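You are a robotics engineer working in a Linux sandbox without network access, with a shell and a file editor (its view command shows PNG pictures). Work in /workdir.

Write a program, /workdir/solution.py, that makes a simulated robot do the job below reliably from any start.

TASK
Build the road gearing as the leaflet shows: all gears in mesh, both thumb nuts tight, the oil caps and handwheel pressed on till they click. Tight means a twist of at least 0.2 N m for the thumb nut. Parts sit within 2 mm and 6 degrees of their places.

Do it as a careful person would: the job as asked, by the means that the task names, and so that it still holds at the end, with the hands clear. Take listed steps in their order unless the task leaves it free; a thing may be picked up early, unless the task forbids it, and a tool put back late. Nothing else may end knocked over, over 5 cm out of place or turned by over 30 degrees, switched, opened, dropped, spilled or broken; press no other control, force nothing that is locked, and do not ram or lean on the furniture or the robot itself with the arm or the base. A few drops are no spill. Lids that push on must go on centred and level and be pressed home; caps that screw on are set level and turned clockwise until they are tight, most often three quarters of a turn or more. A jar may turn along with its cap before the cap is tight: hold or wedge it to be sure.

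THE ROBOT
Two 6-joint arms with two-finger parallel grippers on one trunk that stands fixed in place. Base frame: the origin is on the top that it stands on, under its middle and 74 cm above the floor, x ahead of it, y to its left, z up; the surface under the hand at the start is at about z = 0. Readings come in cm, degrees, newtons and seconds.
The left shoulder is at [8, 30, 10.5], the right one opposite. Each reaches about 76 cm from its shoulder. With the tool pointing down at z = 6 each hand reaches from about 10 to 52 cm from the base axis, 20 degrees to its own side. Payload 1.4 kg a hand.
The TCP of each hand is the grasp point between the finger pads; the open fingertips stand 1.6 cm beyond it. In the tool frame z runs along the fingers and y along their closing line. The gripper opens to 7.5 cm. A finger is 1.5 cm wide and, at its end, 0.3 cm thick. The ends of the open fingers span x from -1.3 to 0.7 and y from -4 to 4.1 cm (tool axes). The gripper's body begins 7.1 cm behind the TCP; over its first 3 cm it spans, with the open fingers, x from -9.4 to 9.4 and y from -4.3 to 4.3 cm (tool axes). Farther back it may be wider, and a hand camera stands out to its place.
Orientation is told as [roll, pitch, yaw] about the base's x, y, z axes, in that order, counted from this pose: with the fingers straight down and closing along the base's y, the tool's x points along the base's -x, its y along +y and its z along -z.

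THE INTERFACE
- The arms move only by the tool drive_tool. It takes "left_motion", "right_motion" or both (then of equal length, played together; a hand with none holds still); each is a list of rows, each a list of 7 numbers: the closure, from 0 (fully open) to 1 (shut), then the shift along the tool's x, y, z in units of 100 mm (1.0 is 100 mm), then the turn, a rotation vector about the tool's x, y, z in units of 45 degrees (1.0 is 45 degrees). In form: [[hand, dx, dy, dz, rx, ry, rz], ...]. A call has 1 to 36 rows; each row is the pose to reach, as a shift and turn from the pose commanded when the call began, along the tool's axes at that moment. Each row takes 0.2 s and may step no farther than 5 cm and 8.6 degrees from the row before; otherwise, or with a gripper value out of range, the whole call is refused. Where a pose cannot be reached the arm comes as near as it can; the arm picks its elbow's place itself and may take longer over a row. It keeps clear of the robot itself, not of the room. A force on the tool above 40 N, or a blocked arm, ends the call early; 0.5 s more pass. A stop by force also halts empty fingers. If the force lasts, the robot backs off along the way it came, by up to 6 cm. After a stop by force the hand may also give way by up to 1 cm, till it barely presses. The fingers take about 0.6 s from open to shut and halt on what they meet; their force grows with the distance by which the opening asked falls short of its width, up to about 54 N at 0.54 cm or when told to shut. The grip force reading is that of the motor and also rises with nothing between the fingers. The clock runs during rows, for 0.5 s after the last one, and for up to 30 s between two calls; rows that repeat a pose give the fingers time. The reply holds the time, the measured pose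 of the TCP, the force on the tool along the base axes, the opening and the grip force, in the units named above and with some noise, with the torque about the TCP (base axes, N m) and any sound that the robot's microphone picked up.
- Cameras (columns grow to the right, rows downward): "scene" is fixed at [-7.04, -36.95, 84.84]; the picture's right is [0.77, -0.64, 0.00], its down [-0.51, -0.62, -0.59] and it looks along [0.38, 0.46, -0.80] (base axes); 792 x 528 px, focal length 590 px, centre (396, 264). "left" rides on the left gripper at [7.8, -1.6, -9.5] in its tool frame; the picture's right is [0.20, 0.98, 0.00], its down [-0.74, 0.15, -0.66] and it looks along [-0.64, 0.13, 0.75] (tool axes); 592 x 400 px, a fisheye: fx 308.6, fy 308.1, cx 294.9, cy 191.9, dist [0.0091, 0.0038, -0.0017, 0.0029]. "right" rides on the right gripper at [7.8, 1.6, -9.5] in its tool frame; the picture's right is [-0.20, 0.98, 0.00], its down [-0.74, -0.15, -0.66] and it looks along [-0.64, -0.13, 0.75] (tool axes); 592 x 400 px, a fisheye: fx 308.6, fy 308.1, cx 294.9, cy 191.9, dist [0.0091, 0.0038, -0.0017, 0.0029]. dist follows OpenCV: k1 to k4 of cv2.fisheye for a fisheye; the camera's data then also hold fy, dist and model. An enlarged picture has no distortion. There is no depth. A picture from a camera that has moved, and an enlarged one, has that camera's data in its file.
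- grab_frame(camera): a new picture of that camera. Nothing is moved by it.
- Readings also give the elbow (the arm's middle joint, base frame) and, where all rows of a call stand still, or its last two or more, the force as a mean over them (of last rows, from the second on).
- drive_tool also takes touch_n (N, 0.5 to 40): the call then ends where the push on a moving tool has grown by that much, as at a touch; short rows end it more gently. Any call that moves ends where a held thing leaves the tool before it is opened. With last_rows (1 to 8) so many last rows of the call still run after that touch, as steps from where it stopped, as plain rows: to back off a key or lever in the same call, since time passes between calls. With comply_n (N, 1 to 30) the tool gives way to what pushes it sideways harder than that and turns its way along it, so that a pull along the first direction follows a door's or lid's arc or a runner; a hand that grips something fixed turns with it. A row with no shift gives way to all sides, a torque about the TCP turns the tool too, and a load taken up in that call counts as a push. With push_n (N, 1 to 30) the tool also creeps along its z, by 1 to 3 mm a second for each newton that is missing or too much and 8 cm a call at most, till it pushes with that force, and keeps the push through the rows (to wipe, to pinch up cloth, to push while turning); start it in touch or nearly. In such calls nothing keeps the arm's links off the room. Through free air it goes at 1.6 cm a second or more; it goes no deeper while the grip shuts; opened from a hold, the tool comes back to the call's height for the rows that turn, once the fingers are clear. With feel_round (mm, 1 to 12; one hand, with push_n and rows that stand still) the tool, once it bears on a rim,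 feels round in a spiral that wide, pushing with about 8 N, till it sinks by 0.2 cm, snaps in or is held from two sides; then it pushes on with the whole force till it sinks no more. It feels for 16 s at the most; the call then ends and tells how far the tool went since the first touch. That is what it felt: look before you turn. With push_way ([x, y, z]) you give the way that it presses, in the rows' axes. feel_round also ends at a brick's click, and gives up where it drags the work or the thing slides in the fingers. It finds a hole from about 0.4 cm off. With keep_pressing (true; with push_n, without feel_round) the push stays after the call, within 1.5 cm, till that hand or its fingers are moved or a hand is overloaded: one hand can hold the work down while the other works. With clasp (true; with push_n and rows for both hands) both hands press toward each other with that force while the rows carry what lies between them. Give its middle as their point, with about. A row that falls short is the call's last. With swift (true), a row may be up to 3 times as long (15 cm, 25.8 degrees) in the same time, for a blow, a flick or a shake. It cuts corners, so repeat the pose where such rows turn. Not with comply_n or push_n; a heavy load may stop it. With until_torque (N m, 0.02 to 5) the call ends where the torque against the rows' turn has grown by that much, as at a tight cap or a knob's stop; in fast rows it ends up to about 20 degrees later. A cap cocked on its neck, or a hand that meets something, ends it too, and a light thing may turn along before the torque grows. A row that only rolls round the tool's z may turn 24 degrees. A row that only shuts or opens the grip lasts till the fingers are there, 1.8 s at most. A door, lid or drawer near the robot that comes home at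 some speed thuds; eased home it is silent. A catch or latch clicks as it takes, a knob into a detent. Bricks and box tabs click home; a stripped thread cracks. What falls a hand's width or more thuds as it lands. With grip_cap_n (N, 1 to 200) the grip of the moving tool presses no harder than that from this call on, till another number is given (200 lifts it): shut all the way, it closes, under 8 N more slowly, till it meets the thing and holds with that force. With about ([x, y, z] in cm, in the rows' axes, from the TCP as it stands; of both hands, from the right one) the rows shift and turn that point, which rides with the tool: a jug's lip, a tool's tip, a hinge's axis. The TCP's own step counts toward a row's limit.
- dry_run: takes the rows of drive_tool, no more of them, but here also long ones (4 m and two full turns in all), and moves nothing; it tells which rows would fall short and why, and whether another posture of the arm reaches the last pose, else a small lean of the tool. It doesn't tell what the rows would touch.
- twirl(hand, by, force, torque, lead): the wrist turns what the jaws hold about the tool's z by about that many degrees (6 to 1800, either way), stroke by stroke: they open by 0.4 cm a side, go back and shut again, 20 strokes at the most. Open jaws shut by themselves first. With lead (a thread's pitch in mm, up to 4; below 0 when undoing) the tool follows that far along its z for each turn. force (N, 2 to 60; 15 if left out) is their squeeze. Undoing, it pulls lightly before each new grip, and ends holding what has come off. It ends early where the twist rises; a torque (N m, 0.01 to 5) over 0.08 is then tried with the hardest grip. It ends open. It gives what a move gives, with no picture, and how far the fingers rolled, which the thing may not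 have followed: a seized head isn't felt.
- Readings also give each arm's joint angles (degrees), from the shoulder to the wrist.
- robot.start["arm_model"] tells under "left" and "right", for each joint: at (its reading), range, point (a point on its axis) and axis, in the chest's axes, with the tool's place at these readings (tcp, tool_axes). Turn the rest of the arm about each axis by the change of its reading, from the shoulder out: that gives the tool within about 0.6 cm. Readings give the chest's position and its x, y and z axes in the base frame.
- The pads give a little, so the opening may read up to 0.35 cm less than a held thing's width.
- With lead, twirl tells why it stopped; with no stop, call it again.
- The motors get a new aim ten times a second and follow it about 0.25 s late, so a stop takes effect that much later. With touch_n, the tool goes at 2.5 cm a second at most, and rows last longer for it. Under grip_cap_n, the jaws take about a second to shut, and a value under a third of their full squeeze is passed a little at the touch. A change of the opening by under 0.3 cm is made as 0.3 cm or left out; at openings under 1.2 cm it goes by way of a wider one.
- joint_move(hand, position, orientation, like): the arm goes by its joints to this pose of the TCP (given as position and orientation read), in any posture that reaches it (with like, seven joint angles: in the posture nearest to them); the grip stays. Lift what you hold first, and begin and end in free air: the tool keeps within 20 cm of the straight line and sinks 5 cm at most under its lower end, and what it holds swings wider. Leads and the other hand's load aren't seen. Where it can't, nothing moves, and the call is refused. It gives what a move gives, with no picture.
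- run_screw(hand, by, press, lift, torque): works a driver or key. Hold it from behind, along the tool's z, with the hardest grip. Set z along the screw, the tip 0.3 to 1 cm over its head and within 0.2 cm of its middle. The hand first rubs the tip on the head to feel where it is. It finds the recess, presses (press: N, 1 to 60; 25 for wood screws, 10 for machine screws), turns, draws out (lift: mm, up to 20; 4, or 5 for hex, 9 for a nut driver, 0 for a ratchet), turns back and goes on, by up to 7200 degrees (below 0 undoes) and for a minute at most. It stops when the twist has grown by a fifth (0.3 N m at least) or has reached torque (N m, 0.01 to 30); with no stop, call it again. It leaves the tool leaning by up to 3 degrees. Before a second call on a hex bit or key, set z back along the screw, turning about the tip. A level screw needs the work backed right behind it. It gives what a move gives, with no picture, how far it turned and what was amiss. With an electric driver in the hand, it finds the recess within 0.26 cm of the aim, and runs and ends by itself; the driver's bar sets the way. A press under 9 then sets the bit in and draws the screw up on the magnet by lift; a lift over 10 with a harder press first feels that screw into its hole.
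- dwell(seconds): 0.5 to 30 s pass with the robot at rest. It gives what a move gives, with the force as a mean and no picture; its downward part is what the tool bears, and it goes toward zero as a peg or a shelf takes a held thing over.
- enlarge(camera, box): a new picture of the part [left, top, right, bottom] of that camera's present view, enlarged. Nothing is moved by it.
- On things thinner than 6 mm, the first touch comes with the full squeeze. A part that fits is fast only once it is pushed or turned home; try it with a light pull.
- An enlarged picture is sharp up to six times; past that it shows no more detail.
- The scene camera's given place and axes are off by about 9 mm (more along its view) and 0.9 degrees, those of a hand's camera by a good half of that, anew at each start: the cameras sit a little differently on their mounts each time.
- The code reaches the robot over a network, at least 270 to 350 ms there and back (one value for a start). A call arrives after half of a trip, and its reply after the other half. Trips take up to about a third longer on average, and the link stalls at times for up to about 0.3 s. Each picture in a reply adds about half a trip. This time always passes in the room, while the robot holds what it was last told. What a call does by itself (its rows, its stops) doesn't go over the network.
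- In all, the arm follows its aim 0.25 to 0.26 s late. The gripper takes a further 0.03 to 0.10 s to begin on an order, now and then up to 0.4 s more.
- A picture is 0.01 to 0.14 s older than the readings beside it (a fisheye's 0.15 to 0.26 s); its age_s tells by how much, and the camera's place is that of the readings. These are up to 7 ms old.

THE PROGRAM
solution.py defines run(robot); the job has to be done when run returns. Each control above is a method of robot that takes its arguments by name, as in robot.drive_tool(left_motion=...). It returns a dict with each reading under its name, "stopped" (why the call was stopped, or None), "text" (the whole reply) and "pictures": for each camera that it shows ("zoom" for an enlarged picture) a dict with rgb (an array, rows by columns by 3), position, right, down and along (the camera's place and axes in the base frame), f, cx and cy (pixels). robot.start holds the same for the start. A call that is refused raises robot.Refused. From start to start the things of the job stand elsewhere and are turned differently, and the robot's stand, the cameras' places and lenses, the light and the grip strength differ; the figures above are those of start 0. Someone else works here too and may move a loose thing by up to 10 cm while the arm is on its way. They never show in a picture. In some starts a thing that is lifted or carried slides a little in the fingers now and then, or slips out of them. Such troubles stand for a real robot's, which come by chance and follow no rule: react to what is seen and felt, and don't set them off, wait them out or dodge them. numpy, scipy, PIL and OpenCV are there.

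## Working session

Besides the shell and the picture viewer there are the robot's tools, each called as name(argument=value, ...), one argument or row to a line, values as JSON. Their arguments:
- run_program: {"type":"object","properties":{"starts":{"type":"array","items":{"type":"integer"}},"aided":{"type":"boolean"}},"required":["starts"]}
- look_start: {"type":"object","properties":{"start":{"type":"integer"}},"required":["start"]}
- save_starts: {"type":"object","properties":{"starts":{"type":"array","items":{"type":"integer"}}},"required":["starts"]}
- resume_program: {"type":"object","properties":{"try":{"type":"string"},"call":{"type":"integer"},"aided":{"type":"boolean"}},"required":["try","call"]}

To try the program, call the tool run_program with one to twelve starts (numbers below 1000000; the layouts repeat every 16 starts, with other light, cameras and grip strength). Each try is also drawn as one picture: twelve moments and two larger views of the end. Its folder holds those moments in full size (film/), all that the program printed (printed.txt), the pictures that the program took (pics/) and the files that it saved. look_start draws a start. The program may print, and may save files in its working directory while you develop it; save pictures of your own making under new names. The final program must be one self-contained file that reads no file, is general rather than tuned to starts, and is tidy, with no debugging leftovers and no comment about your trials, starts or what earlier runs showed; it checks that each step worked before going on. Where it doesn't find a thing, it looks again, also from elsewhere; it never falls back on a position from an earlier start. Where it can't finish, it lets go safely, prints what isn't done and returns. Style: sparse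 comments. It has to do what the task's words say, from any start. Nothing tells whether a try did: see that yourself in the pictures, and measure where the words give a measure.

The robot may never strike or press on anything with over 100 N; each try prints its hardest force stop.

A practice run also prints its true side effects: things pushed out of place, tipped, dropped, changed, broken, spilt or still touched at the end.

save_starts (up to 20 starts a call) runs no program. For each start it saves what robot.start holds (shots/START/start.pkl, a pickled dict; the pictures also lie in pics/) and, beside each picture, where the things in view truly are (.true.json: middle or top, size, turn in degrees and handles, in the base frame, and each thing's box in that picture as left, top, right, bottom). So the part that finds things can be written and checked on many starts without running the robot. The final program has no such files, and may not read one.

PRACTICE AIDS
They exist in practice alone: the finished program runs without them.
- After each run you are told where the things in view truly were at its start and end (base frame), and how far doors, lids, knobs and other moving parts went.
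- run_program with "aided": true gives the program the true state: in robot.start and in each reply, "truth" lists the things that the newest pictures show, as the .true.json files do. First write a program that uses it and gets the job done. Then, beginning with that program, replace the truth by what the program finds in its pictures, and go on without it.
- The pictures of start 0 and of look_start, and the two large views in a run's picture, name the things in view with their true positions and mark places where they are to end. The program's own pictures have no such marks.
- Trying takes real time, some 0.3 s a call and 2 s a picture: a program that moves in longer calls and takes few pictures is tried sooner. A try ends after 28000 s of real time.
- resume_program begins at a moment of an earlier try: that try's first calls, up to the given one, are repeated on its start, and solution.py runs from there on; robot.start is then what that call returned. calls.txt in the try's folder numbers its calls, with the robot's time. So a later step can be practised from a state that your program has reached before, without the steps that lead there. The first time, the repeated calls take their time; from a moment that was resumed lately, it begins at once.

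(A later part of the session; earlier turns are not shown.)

run_program(
  starts=[240,241,242,243,244,245,246,247],
)

```text
start 240: the program ran to its end; ended at 2131 s after 1010 calls; force stops 0; side effects: none; picture: runs/042_start240/film.png
truly, at the start (base frame, cm): stub axle middle [34.5, -11.8, 3.7], turned -90.0 degrees; stub axle middle [34.5, -16.0, 3.7], turned -90.0 degrees; stub axle middle [34.5, -20.2, 3.7], turned -90.0 degrees; pinion shaft middle [55.7, -19.8, 4.1], turned 64.0 degrees; short spacer middle [32.8, -2.9, 0.5], turned 36.0 degrees; tall spacer middle [40.0, 39.3, 1.0], turned -167.0 degrees; double gear middle [22.1, 37.8, 1.6], turned 169.0 degrees; double gear middle [33.8, 31.3, 1.6], turned -95.0 degrees; final drive gear middle [44.0, 24.8, 1.1], turned -85.0 degrees; bearing bridge middle [36.5, 9.4, 1.9], turned -90.0 degrees; pillar middle [28.5, -12.5, 4.6], turned -90.0 degrees; pillar middle [28.5, -19.5, 4.6], turned -90.0 degrees; thumb nut middle [45.6, 12.7, 0.7], turned 88.0 degrees; thumb nut middle [42.0, 2.5, 0.7], turned -104.0 degrees; oil cap middle [16.7, -10.7, 0.9], turned -137.0 degrees; oil cap middle [12.7, -21.2, 0.9], turned 28.0 degrees
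truly, at the end (base frame, cm): pinion shaft middle [25.5, 17.7, 6.2], turned 130.0 degrees; double gear middle [25.4, 7.4, 6.2], turned 93.0 degrees; double gear middle [25.5, 12.5, 5.2], turned 84.0 degrees; final drive gear middle [25.5, 2.3, 6.7], turned 36.0 degrees; bearing bridge middle [25.5, 9.4, 8.5], turned -90.0 degrees; pillar middle [25.5, 22.0, 5.2], turned -31.0 degrees; pillar middle [25.5, -3.2, 5.2], turned -15.0 degrees; thumb nut middle [25.5, 22.0, 9.3], turned 105.0 degrees; thumb nut middle [25.5, -3.2, 9.3], turned -27.0 degrees; oil cap middle [25.5, 2.3, 9.7], turned 147.0 degrees; oil cap middle [25.5, 7.4, 9.7], turned 6.0 degrees; oil cap middle [25.5, 12.6, 9.7], turned 10.0 degrees; handwheel middle [25.5, 17.7, 10.1], turned -131.0 degrees; flywheel middle [26.5, 63.6, 6.1], turned 90.0 degrees; end cap middle [39.5, 64.8, 4.4], turned 90.0 degrees; spoke middle [22.6, -60.0, 1.8], turned -90.0 degrees

start 241: the program ran to its end; ended at 2000 s after 938 calls; force stops 0; side effects: none; picture: runs/042_start241/film.png
truly, at the start (base frame, cm): stub axle middle [34.5, -11.8, 3.7], turned -90.0 degrees; stub axle middle [34.5, -16.0, 3.7], turned -90.0 degrees; stub axle middle [34.5, -20.2, 3.7], turned -90.0 degrees; pinion shaft middle [9.2, -17.7, 4.1], turned 61.0 degrees; short spacer middle [10.3, 16.6, 0.5], turned 14.0 degrees; tall spacer middle [34.5, 46.7, 1.0], turned 71.0 degrees; double gear middle [30.4, 31.7, 1.6], turned -109.0 degrees; double gear middle [17.6, 33.1, 1.6], turned 12.0 degrees; final drive gear middle [42.7, 26.0, 1.1], turned -103.0 degrees; bearing bridge middle [39.9, 6.4, 1.5], turned -108.0 degrees; pillar middle [28.5, -12.5, 4.6], turned -90.0 degrees; pillar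 middle [28.5, -19.5, 4.6], turned -90.0 degrees; thumb nut middle [43.1, 7.0, 0.7], turned -92.0 degrees; thumb nut middle [39.4, -27.6, 0.7], turned 155.0 degrees; oil cap middle [24.7, -29.8, 0.9], turned -40.0 degrees; oil cap middle [30.9, -28.5, 0.9], turned -169.0 degrees
truly, at the end (base frame, cm): pinion shaft middle [25.5, 17.7, 6.2], turned -131.0 degrees; double gear middle [25.4, 12.6, 5.2], turned 120.0 degrees; double gear middle [25.6, 7.5, 6.2], turned 157.0 degrees; final drive gear middle [25.5, 2.4, 6.7], turned 164.0 degrees; bearing bridge middle [25.5, 9.4, 8.5], turned -90.0 degrees; pillar middle [25.5, 22.0, 5.2], turned -31.0 degrees; pillar middle [25.5, -3.2, 5.2], turned 60.0 degrees; thumb nut middle [25.5, 22.0, 9.3], turned -27.0 degrees; thumb nut middle [25.5, -3.2, 9.3], turned 122.0 degrees; oil cap middle [25.5, 12.6, 9.7], turned -41.0 degrees; oil cap middle [25.5, 7.5, 9.7], turned 12.0 degrees; oil cap middle [25.5, 2.3, 9.7], turned 32.0 degrees; handwheel middle [25.5, 17.7, 10.1], turned -131.0 degrees; end cap middle [39.5, 64.8, 4.4], turned 90.0 degrees; spoke middle [22.6, -60.0, 1.8], turned -90.0 degrees; spoke middle [19.0, -60.0, 1.8], turned -90.0 degrees

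start 242: the program ran to its end; ended at 1924 s after 898 calls; force stops 0; side effects: none; picture: runs/042_start242/film.png
truly, at the start (base frame, cm): stub axle middle [34.5, -11.8, 3.7], turned -90.0 degrees; stub axle middle [34.5, -16.0, 3.7], turned -90.0 degrees; stub axle middle [34.5, -20.2, 3.7], turned -90.0 degrees; pinion shaft middle [24.5, -27.8, 4.1], turned -153.0 degrees; short spacer middle [43.7, 9.4, 0.5], turned -33.0 degrees; tall spacer middle [44.9, 21.2, 1.0], turned 1.0 degrees; double gear middle [20.4, 38.0, 1.6], turned 101.0 degrees; double gear middle [30.7, 48.0, 1.6], turned 86.0 degrees; final drive gear middle [33.0, 32.1, 1.1], turned -102.0 degrees; bearing bridge middle [36.5, 9.4, 1.9], turned -90.0 degrees; pillar middle [28.5, -12.5, 4.6], turned -90.0 degrees; pillar middle [28.5, -19.5, 4.6], turned -90.0 degrees; thumb nut middle [13.1, 7.4, 0.7], turned -59.0 degrees; thumb nut middle [4.4, 8.0, 0.7], turned 102.0 degrees; oil cap middle [34.4, -28.8, 0.9], turned 65.0 degrees; oil cap middle [49.6, -14.2, 0.9], turned 4.0 degrees
truly, at the end (base frame, cm): pinion shaft middle [25.5, 17.7, 6.2], turned -166.0 degrees; double gear middle [25.4, 12.6, 5.2], turned -6.0 degrees; double gear middle [25.5, 7.4, 6.2], turned 55.0 degrees; final drive gear middle [25.4, 2.3, 6.7], turned 14.0 degrees; bearing bridge middle [25.5, 9.4, 8.5], turned -90.0 degrees; pillar middle [25.6, 22.0, 5.2], turned -32.0 degrees; pillar middle [25.5, -3.2, 5.2], turned -15.0 degrees; thumb nut middle [25.5, 22.0, 9.3], turned -151.0 degrees; thumb nut middle [25.5, -3.2, 9.3], turned 148.0 degrees; oil cap middle [25.5, 12.6, 9.7], turned -16.0 degrees; oil cap middle [25.5, 7.4, 9.7], turned -45.0 degrees; oil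 cap middle [25.5, 2.3, 9.7], turned 173.0 degrees; handwheel middle [25.5, 17.7, 10.1], turned 8.0 degrees; flywheel middle [26.5, 63.6, 6.1], turned 90.0 degrees; spoke middle [22.6, -60.0, 1.8], turned -90.0 degrees; end cap middle [39.5, 64.8, 4.4], turned 90.0 degrees

start 243: the program ran to its end; ended at 1879 s after 864 calls; force stops 0; side effects: none; picture: runs/042_start243/film.png
truly, at the start (base frame, cm): stub axle middle [34.5, -11.8, 3.7], turned -90.0 degrees; stub axle middle [34.5, -16.0, 3.7], turned -90.0 degrees; stub axle middle [34.5, -20.2, 3.7], turned -90.0 degrees; pinion shaft middle [43.9, 9.8, 4.1], turned 146.0 degrees; short spacer middle [8.8, 11.2, 0.5], turned 35.0 degrees; tall spacer middle [24.3, 30.1, 1.0], turned 127.0 degrees; double gear middle [14.5, 39.1, 1.6], turned 175.0 degrees; double gear middle [41.4, 34.1, 1.6], turned -156.0 degrees; final drive gear middle [15.8, 21.0, 1.1], turned -41.0 degrees; bearing bridge middle [36.5, 9.4, 1.9], turned -90.0 degrees; pillar middle [28.5, -12.5, 4.6], turned -90.0 degrees; pillar middle [28.5, -19.5, 4.6], turned -90.0 degrees; thumb nut middle [49.7, -20.5, 0.7], turned 109.0 degrees; thumb nut middle [12.0, -1.6, 0.7], turned 132.0 degrees; oil cap middle [46.5, -2.4, 0.9], turned 166.0 degrees; oil cap middle [34.7, -28.8, 0.9], turned 101.0 degrees
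truly, at the end (base frame, cm): pinion shaft middle [25.5, 17.7, 6.2], turned 133.0 degrees; double gear middle [25.5, 7.4, 6.2], turned 28.0 degrees; double gear middle [25.5, 12.5, 5.2], turned 174.0 degrees; final drive gear middle [25.5, 2.3, 6.7], turned -101.0 degrees; bearing bridge middle [25.5, 9.4, 8.5], turned -90.0 degrees; pillar middle [25.5, 22.0, 5.2], turned -30.0 degrees; pillar middle [25.5, -3.2, 5.2], turned -9.0 degrees; thumb nut middle [25.5, -3.2, 9.3], turned 164.0 degrees; thumb nut middle [25.5, 22.0, 9.3], turned 179.0 degrees; oil cap middle [25.5, 7.4, 9.7], turned -10.0 degrees; oil cap middle [25.5, 12.6, 9.7], turned -40.0 degrees; oil cap middle [25.5, 2.3, 9.7], turned 57.0 degrees; handwheel middle [25.5, 17.7, 10.1], turned 28.0 degrees; flywheel middle [26.5, 63.6, 6.1], turned 90.0 degrees; end cap middle [39.5, 64.8, 4.4], turned 90.0 degrees; spoke middle [22.6, -60.0, 1.8], turned -90.0 degrees

start 244: the program ran to its end; ended at 1879 s after 898 calls; force stops 0; side effects: none; picture: runs/042_start244/film.png
truly, at the start (base frame, cm): stub axle middle [34.5, -21.8, 3.7], turned -90.0 degrees; stub axle middle [34.5, -26.0, 3.7], turned -90.0 degrees; stub axle middle [34.5, -30.2, 3.7], turned -90.0 degrees; pinion shaft middle [48.5, -37.0, 4.1], turned 177.0 degrees; short spacer middle [42.1, 11.5, 0.5], turned 158.0 degrees; tall spacer middle [23.6, -18.5, 1.0], turned -4.0 degrees; double gear middle [11.8, 16.5, 1.6], turned 51.0 degrees; double gear middle [33.7, 22.7, 1.6], turned 109.0 degrees; final drive gear middle [44.4, 19.5, 1.1], turned -100.0 degrees; bearing bridge middle [36.5, -0.6, 1.9], turned -90.0 degrees; pillar middle [28.5, -22.5, 4.6], turned -90.0 degrees;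 pillar middle [28.5, -29.5, 4.6], turned -90.0 degrees; thumb nut middle [13.2, -1.5, 0.7], turned -68.0 degrees; thumb nut middle [15.1, -22.1, 0.7], turned -16.0 degrees; oil cap middle [34.0, -17.1, 0.9], turned 3.0 degrees; oil cap middle [13.3, -29.6, 0.9], turned -10.0 degrees
truly, at the end (base frame, cm): pinion shaft middle [25.5, 7.7, 6.2], turned -145.0 degrees; double gear middle [25.5, -2.6, 6.2], turned 16.0 degrees; double gear middle [25.4, 2.6, 5.2], turned -3.0 degrees; final drive gear middle [25.5, -7.7, 6.7], turned -123.0 degrees; bearing bridge middle [25.5, -0.6, 8.5], turned -90.0 degrees; pillar middle [25.4, -13.2, 5.2], turned 60.0 degrees; thumb nut middle [25.5, 12.0, 9.3], turned 71.0 degrees; thumb nut middle [25.5, -13.2, 9.3], turned -32.0 degrees; oil cap middle [25.5, 2.5, 9.7], turned -11.0 degrees; oil cap middle [25.5, -7.7, 9.7], turned -11.0 degrees; oil cap middle [25.5, -2.6, 9.7], turned 72.0 degrees; handwheel middle [25.5, 7.7, 10.1], turned 43.0 degrees; flywheel middle [26.5, 53.6, 6.1], turned 90.0 degrees; spoke middle [22.6, -70.0, 1.8], turned -90.0 degrees; spoke middle [19.0, -70.0, 1.8], turned -90.0 degrees; spoke middle [15.4, -70.0, 1.8], turned -90.0 degrees

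start 245: the program ran to its end; ended at 1773 s after 817 calls; force stops 0; side effects: none; picture: runs/042_start245/film.png
truly, at the start (base frame, cm): stub axle middle [34.5, -16.8, 3.7], turned -90.0 degrees; stub axle middle [34.5, -21.0, 3.7], turned -90.0 degrees; stub axle middle [34.5, -25.2, 3.7], turned -90.0 degrees; pinion shaft middle [22.7, -32.9, 4.1], turned 169.0 degrees; short spacer middle [44.9, -8.4, 0.5], turned 18.0 degrees; double gear middle [30.5, 29.3, 1.6], turned 104.0 degrees; double gear middle [43.9, 14.5, 1.6], turned -77.0 degrees; final drive gear middle [46.3, 31.9, 1.1], turned 24.0 degrees; bearing bridge middle [36.5, 4.4, 1.9], turned -90.0 degrees; pillar middle [28.5, -17.5, 4.6], turned -90.0 degrees; pillar middle [28.5, -24.5, 4.6], turned -90.0 degrees; thumb nut middle [43.4, -39.2, 0.7], turned 67.0 degrees; thumb nut middle [5.3, -10.5, 0.7], turned 90.0 degrees; oil cap middle [18.4, 11.1, 0.9], turned -3.0 degrees; oil cap middle [15.8, -13.0, 0.9], turned 92.0 degrees; oil cap middle [37.7, -32.5, 0.9], turned -18.0 degrees
truly, at the end (base frame, cm): double gear middle [25.4, 2.4, 6.2], turned 84.0 degrees; double gear middle [25.5, 7.5, 5.2], turned -107.0 degrees; final drive gear middle [25.4, -2.7, 6.7], turned -36.0 degrees; bearing bridge middle [25.5, 4.4, 8.5], turned -90.0 degrees; pillar middle [25.5, -8.2, 5.2], turned 61.0 degrees; thumb nut middle [25.5, -8.2, 9.3], turned -63.0 degrees; thumb nut middle [25.5, 17.0, 9.3], turned -156.0 degrees; oil cap middle [25.5, 2.4, 9.7], turned 36.0 degrees; oil cap middle [25.5, -2.7, 9.7], turned 51.0 degrees; oil cap middle [25.5, 7.5, 9.7], turned -56.0 degrees; handwheel middle [25.5, 12.7, 10.1], turned 48.0 degrees; flywheel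 middle [26.5, 58.6, 6.1], turned 90.0 degrees; spoke middle [22.6, -65.0, 1.8], turned -90.0 degrees; spoke middle [19.0, -65.0, 1.8], turned -90.0 degrees; spoke middle [15.4, -65.0, 1.8], turned -90.0 degrees; spoke middle [11.8, -65.0, 1.8], turned -90.0 degrees

start 246: the program ran to its end; ended at 2099 s after 993 calls; force stops 0; side effects: none; picture: runs/042_start246/film.png
truly, at the start (base frame, cm): stub axle middle [34.5, -21.8, 3.7], turned -90.0 degrees; stub axle middle [34.5, -26.0, 3.7], turned -90.0 degrees; stub axle middle [34.5, -30.2, 3.7], turned -90.0 degrees; pinion shaft middle [11.6, -14.7, 1.3], turned 71.0 degrees; short spacer middle [43.5, 4.1, 0.5], turned -10.0 degrees; tall spacer middle [15.7, -10.2, 1.0], turned -113.0 degrees; double gear middle [20.1, 29.1, 1.6], turned 71.0 degrees; double gear middle [30.8, 33.4, 1.6], turned -10.0 degrees; final drive gear middle [42.4, 24.6, 1.1], turned -100.0 degrees; bearing bridge middle [34.5, 4.3, 1.6], turned 81.0 degrees; pillar middle [28.5, -22.5, 4.6], turned -90.0 degrees; pillar middle [28.5, -29.5, 4.6], turned -90.0 degrees; thumb nut middle [7.1, 7.0, 0.7], turned 60.0 degrees; thumb nut middle [45.9, -6.0, 0.7], turned -87.0 degrees; oil cap middle [34.9, -17.5, 0.9], turned -152.0 degrees; oil cap middle [53.5, -24.6, 0.9], turned -14.0 degrees
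truly, at the end (base frame, cm): pinion shaft middle [25.5, 7.7, 6.2], turned 122.0 degrees; double gear middle [25.5, -2.6, 6.2], turned 68.0 degrees; double gear middle [25.4, 2.6, 5.2], turned -39.0 degrees; final drive gear middle [25.5, -7.6, 6.7], turned 163.0 degrees; bearing bridge middle [25.5, -0.6, 8.5], turned -90.0 degrees; pillar middle [25.5, -13.2, 5.2], turned 61.0 degrees; thumb nut middle [25.5, -13.2, 9.3], turned -137.0 degrees; thumb nut middle [25.5, 12.0, 9.3], turned 44.0 degrees; oil cap middle [25.5, -2.5, 9.7], turned 104.0 degrees; oil cap middle [25.5, -7.7, 9.7], turned 100.0 degrees; oil cap middle [25.5, 2.6, 9.7], turned -57.0 degrees; handwheel middle [25.5, 7.7, 10.1], turned 34.0 degrees; flywheel middle [26.5, 53.6, 6.1], turned 90.0 degrees; end cap middle [39.5, 54.8, 4.4], turned 90.0 degrees; spoke middle [22.6, -70.0, 1.8], turned -90.0 degrees; spoke middle [19.0, -70.0, 1.8], turned -90.0 degrees

start 247: the program ran to its end; ended at 2003 s after 938 calls; force stops 0; side effects: none; picture: runs/042_start247/film.png
truly, at the start (base frame, cm): stub axle middle [34.5, -11.8, 3.7], turned -90.0 degrees; stub axle middle [34.5, -16.0, 3.7], turned -90.0 degrees; stub axle middle [34.5, -20.2, 3.7], turned -90.0 degrees; short spacer middle [45.1, -1.6, 0.5], turned -45.0 degrees; tall spacer middle [27.4, 28.4, 1.0], turned 154.0 degrees; double gear middle [20.5, 40.9, 1.6], turned -89.0 degrees; double gear middle [31.3, 38.7, 1.6], turned -123.0 degrees; final drive gear middle [44.9, 30.2, 1.1], turned -80.0 degrees; bearing bridge middle [36.5, 9.4, 1.9], turned -90.0 degrees; pillar middle [28.5, -12.5, 4.6], turned -90.0 degrees; pillar middle [28.5, -19.5, 4.6], turned -90.0 degrees; thumb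 nut middle [46.1, 13.8, 0.7], turned 121.0 degrees; thumb nut middle [40.5, -0.7, 0.7], turned 80.0 degrees; oil cap middle [43.6, 7.2, 0.9], turned -26.0 degrees; oil cap middle [42.9, 0.0, 0.8], turned -24.0 degrees; oil cap middle [16.3, -22.4, 0.9], turned -16.0 degrees
truly, at the end (base frame, cm): pinion shaft middle [25.5, 17.7, 6.2], turned 120.0 degrees; double gear middle [25.5, 12.5, 5.2], turned 154.0 degrees; double gear middle [25.4, 7.5, 6.2], turned 114.0 degrees; final drive gear middle [25.5, 2.4, 6.7], turned -177.0 degrees; bearing bridge middle [25.5, 9.4, 8.5], turned -90.0 degrees; pillar middle [25.5, 22.0, 5.2], turned -33.0 degrees; pillar middle [25.5, -3.2, 5.2], turned -15.0 degrees; thumb nut middle [25.5, 22.0, 9.3], turned 161.0 degrees; thumb nut middle [25.5, -3.2, 9.3], turned -140.0 degrees; oil cap middle [25.5, 7.5, 9.7], turned 176.0 degrees; oil cap middle [25.5, 12.6, 9.7], turned -169.0 degrees; oil cap middle [25.5, 2.4, 9.7], turned 58.0 degrees; handwheel middle [25.5, 17.7, 10.1], turned 5.0 degrees; flywheel middle [26.5, 63.6, 6.1], turned 90.0 degrees; spoke middle [22.6, -60.0, 1.8], turned -90.0 degrees; end cap middle [39.5, 64.8, 4.4], turned 90.0 degrees
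```

```bash
cd /workdir && ls && ls runs 2>/dev/null | tail
```

```text
__pycache__
bak
dev.py
dev0.py
e1
e5
exp
final
lb
lg
lt
mk
pics
py
resume.txt
runs
shots
show
solution.py
src
start0
tools.py
v
041_start4
041_start5
042_start240
042_start241
042_start242
042_start243
042_start244
042_start245
042_start246
042_start247
```

```bash
cd /workdir && cat exp/su.py | head -40 && ./py exp/su.py 042_start240 042_start241 042_start242 042_start243 042_start244 042_start245 042_start246 042_start247 | cut -c1-220 | head -120
```

```text
import sys,re
for run in sys.argv[1:]:
    out=[];cur=None
    for l in open(f'/workdir/runs/{run}/log.txt'):
        w=l.split()
        if not w: continue
        if w[0] in('MOUNT','RELAY','SCREW','PRESS'):
            cur=[w[0][0]+':'+(w[1][:4] if w[0]!='SCREW' else ''),[]]; out.append(cur)
        elif w[0]=='TROUBLE': out.append(['\n  !'+' '.join(w[1:]).split('[')[0][4:].strip()+'\n ',[]])
        elif cur and w[0]=='hold': cur[1].append(' h%d'%round(100*float(w[1])))
        elif cur and w[0] in('lower','peck','stroke','thread','lean'): cur[1].append(w[0][0] if w[0]!='lean' else '.')
        elif cur and w[0]=='placed': cur[1].append(' P%d'%round(100*float(w[-1])))
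        elif w[0] in('END','WATCHDOG'): out.append([l.strip(),[]])
    print('==',run,' | '.join(a+''.join(b) for a,b in out))
== 042_start240 M:pini | 
  !pinion shaft slipped out of the fingers
  | M:pini h57llll h57 P58 | M:stub h62l h61 P64 | M:stub | 
  !stub axle slipped out of the fingers
  | M:stub h66l h63 P65 | M:stub h61l h63 P65 | M:shor h59l P59 | 
  !tall spacer is not where it was
  | M:tall h63l P62 | M:doub h64l P68 | M:doub h63l P60 | M:fina h53lll P52 | M:pill h61l P63 | M:pill h57l P67 | M:bear h44llll P49 | M:thum h54lt h56lt P61 | S:ssssssss P67 | M:thum h74lt P64 | S:ssssssssss P68 | M:han
  !oil cap is not where it was
  | R:oil h46ll | M:oil h65pl h70 P67 | P:oil..... P66 | R:oil h48ll | M:oil h69pl h69 P68 | P:oil.... P68 | R:oil h51l | M:oil h67pl h69 P68 | P:oil.... P68 | END ALL DONE t 2131.0 calls 1010
== 042_start241 M:pini h64ll h66 P63 | M:stub h62lllllllll h67ll h63 P62 | M:stub h65l h61 P65 | M:stub h57ll h61 P65 | M:shor h64l P57 | M:tall h66l P63 | M:doub h62l P65 | M:doub h63lllllllll P62 | M:fina h54l P56 | M:
  !thumb nut is not where it was
  | M:thum h59lt h59lt P62 | S:sssssssss P68 | M:hand h58lllllll h59 P62 | P:hand... P58 | M:oil h72pl h72 P69 | P:oil..... P67 | R:oil h59ll | M:oil h73pl h73 P68 | P:oil.... P64 | R:oil h64l | M:oil h71pl h72 P66 | P:o
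== 042_start242 M:pini h60l h61 P60 | M:stub h63l h62 P64 | M:stub h56l h51 P58 | M:stub h59l h59 P58 | M:shor h65l P61 | M:tall h68l P64 | M:doub h64l P66 | M:doub h60l P63 | M:fina h58l P56 | M:pill h63llll P61 | M:pil
  !oil cap is not where it was
  | M:oil h70pl h72 P68 | P:oil.... P66 | M:oil h69pl h69 P68 | P:oil..... P66 | R:oil h65ll | M:oil h73pl h71 P70 | P:oil...... P68 | END ALL DONE t 1923.7 calls 898
== 042_start243 M:pini h62l h63 P64 | M:stub h60l h63 P62 | M:stub h62l h65 P68 | M:stub h62l h63 P65 | M:shor h65l P57 | M:tall h65l P61 | M:doub h62l P65 | M:doub h64l P61 | M:fina h55l P55 | M:pill h61llll P59 | M:pil
  !oil cap is not where it was
  | M:oil | M:oil h69pl h73 P69 | P:oil... P65 | END ALL DONE t 1878.3 calls 864
== 042_start244 M:pini | M:pini h61l h60 P63 | M:stub h63l h63 P67 | M:stub h54l h57 P58 | M:stub h59l h58 P63 | M:shor h59l P55 | M:tall h71l P62 | M:doub h61l P65 | M:doub h67l P62 | M:fina h50l P57 | M:pill h67l P64 |
  !oil cap has shifted too far in the fingers
  | M:oil h65l h66 P67 | P:oil..... P66 | R:oil h57l | M:oil h71pl h71 P67 | P:oil.... P66 | END ALL DONE t 1878.3 calls 898
== 042_start245 M:pini | M:pini h59l h63 P64 | M:stub h65l h61 P66 | M:stub | M:stub h62l h54 P66 | M:stub h59l h56 P62 | M:shor h63l P62 | M:tall h65l P62 | M:doub h64lll P66 | M:doub h65l P64 | M:fina h55l P53 | M:pill
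== 042_start246 R:pini | 
  !fingers missed the pinion shaft
  | R:pini h56l | M:pini h65pl h65 P66 | M:stub | M:stub h64l h64 P63 | M:stub h57l h59 P66 | M:stub h60l h54 P63 | M:shor h62l P57 | M:tall | 
  !tall spacer is not where it was
  | M:tall h60l P62 | M:doub h62l P64 | M:doub | M:doub h61l P60 | M:fina h53l P58 | M:pill h68ll P64 | M:pill h59l P67 | R:bear h59l | M:bear | 
  !bearing bridge slipped out of the fingers
  | R:bear h53l | M:bear h52l P51 | M:thum h62lt P72 | S:sssssssss P70 | M:thum h61lt P65 | S:sssssssss P66 | M:hand h58l h58 P61 | P:hand.... P60 | M:oil h61pl h70 P67 | P:oil.... P65 | R:oil | 
  !oil cap slipped out of the fingers
  | M:oil h65pl h70 P69 | P:oil..... P69 | R:oil h54ll | M:oil h71pl h71 P67 | P:oil..... P68 | END ALL DONE t 2098.4 calls 993
== 042_start247 M:pini h61l h63 P61 | M:stub h61l h60 P65 | M:stub h68l h62 P66 | M:stub h61l h64 P66 | M:shor h69l P61 | M:tall h65l P61 | M:doub h62l P66 | M:doub h62l P64 | M:fina h58l P59 | M:pill h60l P64 | M:pill h
  !short spacer is not where it was
  | M:thum h63lt h59lt h60lt P61 | S:ssssssssss P69 | M:hand | 
  !handwheel is not where it was
  | M:hand h57l h59 P61 | P:hand.... P57 | 
  !oil cap is not where it was
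  | M:oil h70pl h69 P72 | P:oil.... P69 | R:oil h61ll | M:oil h70pl h71 P72 | P:oil..... P68 | R:oil h54ll | M:oil h70pl h71 P69 | P:oil..... P67 | END ALL DONE t 2003.3 calls 938
```

```bash
cd /workdir && cat resume.txt; ./mk exp/full.py && cat mk && cat final && wc -l src/*.py
```

```text
/workdir/runs/036_start239/state_14.pkl 1622 14.7 -13.5
/workdir/runs/036_start225/state_11.pkl 812 7.3 0
#!/bin/bash
cd /workdir; cat src/[0-9]*.py exp/devlib.py "$@" > solution.py; python3 -m py_compile solution.py
#!/bin/bash
# final build: src without the log/note lines; reports unused names
cd /workdir; OUT=${1:-solution.py}
cat src/[0-9]*.py | grep -vE '^\s*\[?(log|note)\(' | sed -e :a -e '/^\n*$/{$d;N;ba' -e '}' > $OUT
python3 - $OUT <<'PY'
import ast,sys,re,builtins,collections
s=open(sys.argv[1]).read(); t=ast.parse(s); words=collections.Counter(re.findall(r'\w+',s))
for f in ast.walk(t):
    if isinstance(f,ast.FunctionDef):
        st={n.id for n in ast.walk(f) if isinstance(n,ast.Name) and isinstance(n.ctx,ast.Store)}|{a.arg for a in f.args.args}|{h.name for h in ast.walk(f) if isinstance(h,ast.ExceptHandler) and h.name}
        ld={n.id for n in ast.walk(f) if isinstance(n,ast.Name) and isinstance(n.ctx,ast.Load)}
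        if st-ld-{'_','self'}: print('unused in',f.name,st-ld-{'_','self'})
print('once:',[w for w in {n.name for n in ast.walk(t) if isinstance(n,(ast.FunctionDef,ast.ClassDef))}|{n.id for b in t.body if isinstance(b,ast.Assign) for n in ast.walk(b) if isinstance(n,ast.Name) and isinstance(n.ctx,ast.Store)}|{n.attr for n in ast.walk(t) if isinstance(n,ast.Attribute) and isinstance(n.ctx,ast.Store)}|{(a.asname or a.name) for n in t.body if isinstance(n,(ast.Import,ast.ImportFrom)) for a in n.names} if words[w]==1])
known={n.id for n in ast.walk(t) if isinstance(n,ast.Name) and isinstance(n.ctx,ast.Store)}|{n.name for n in ast.walk(t) if isinstance(n,(ast.FunctionDef,ast.ClassDef,ast.ExceptHandler))}|{n.arg for n in ast.walk(t) if isinstance(n,ast.arg)}|{(a.asname or a.name) for n in t.body if isinstance(n,(ast.Import,ast.ImportFrom)) for a in n.names}|set(dir(builtins))
print('undefined:',{n.id for n in ast.walk(t) if isinstance(n,ast.Name)}-known, 'lines',s.count('\n'),'widest',max(map(len,s.split('\n'))))
PY
   126 src/10_math.py
    44 src/20_kin.py
    96 src/25_solid.py
   189 src/30_view.py
    52 src/40_bed.py
   236 src/45_parts.py
   270 src/50_arm.py
   198 src/55_plan.py
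    77 src/57_chart.py
   320 src/58_bench.py
   194 src/59_stray.py
   842 src/60_hands.py
   355 src/70_job.py
    48 src/base0.py
    62 src/cam.py
    56 src/kin0.py
  3165 total
```

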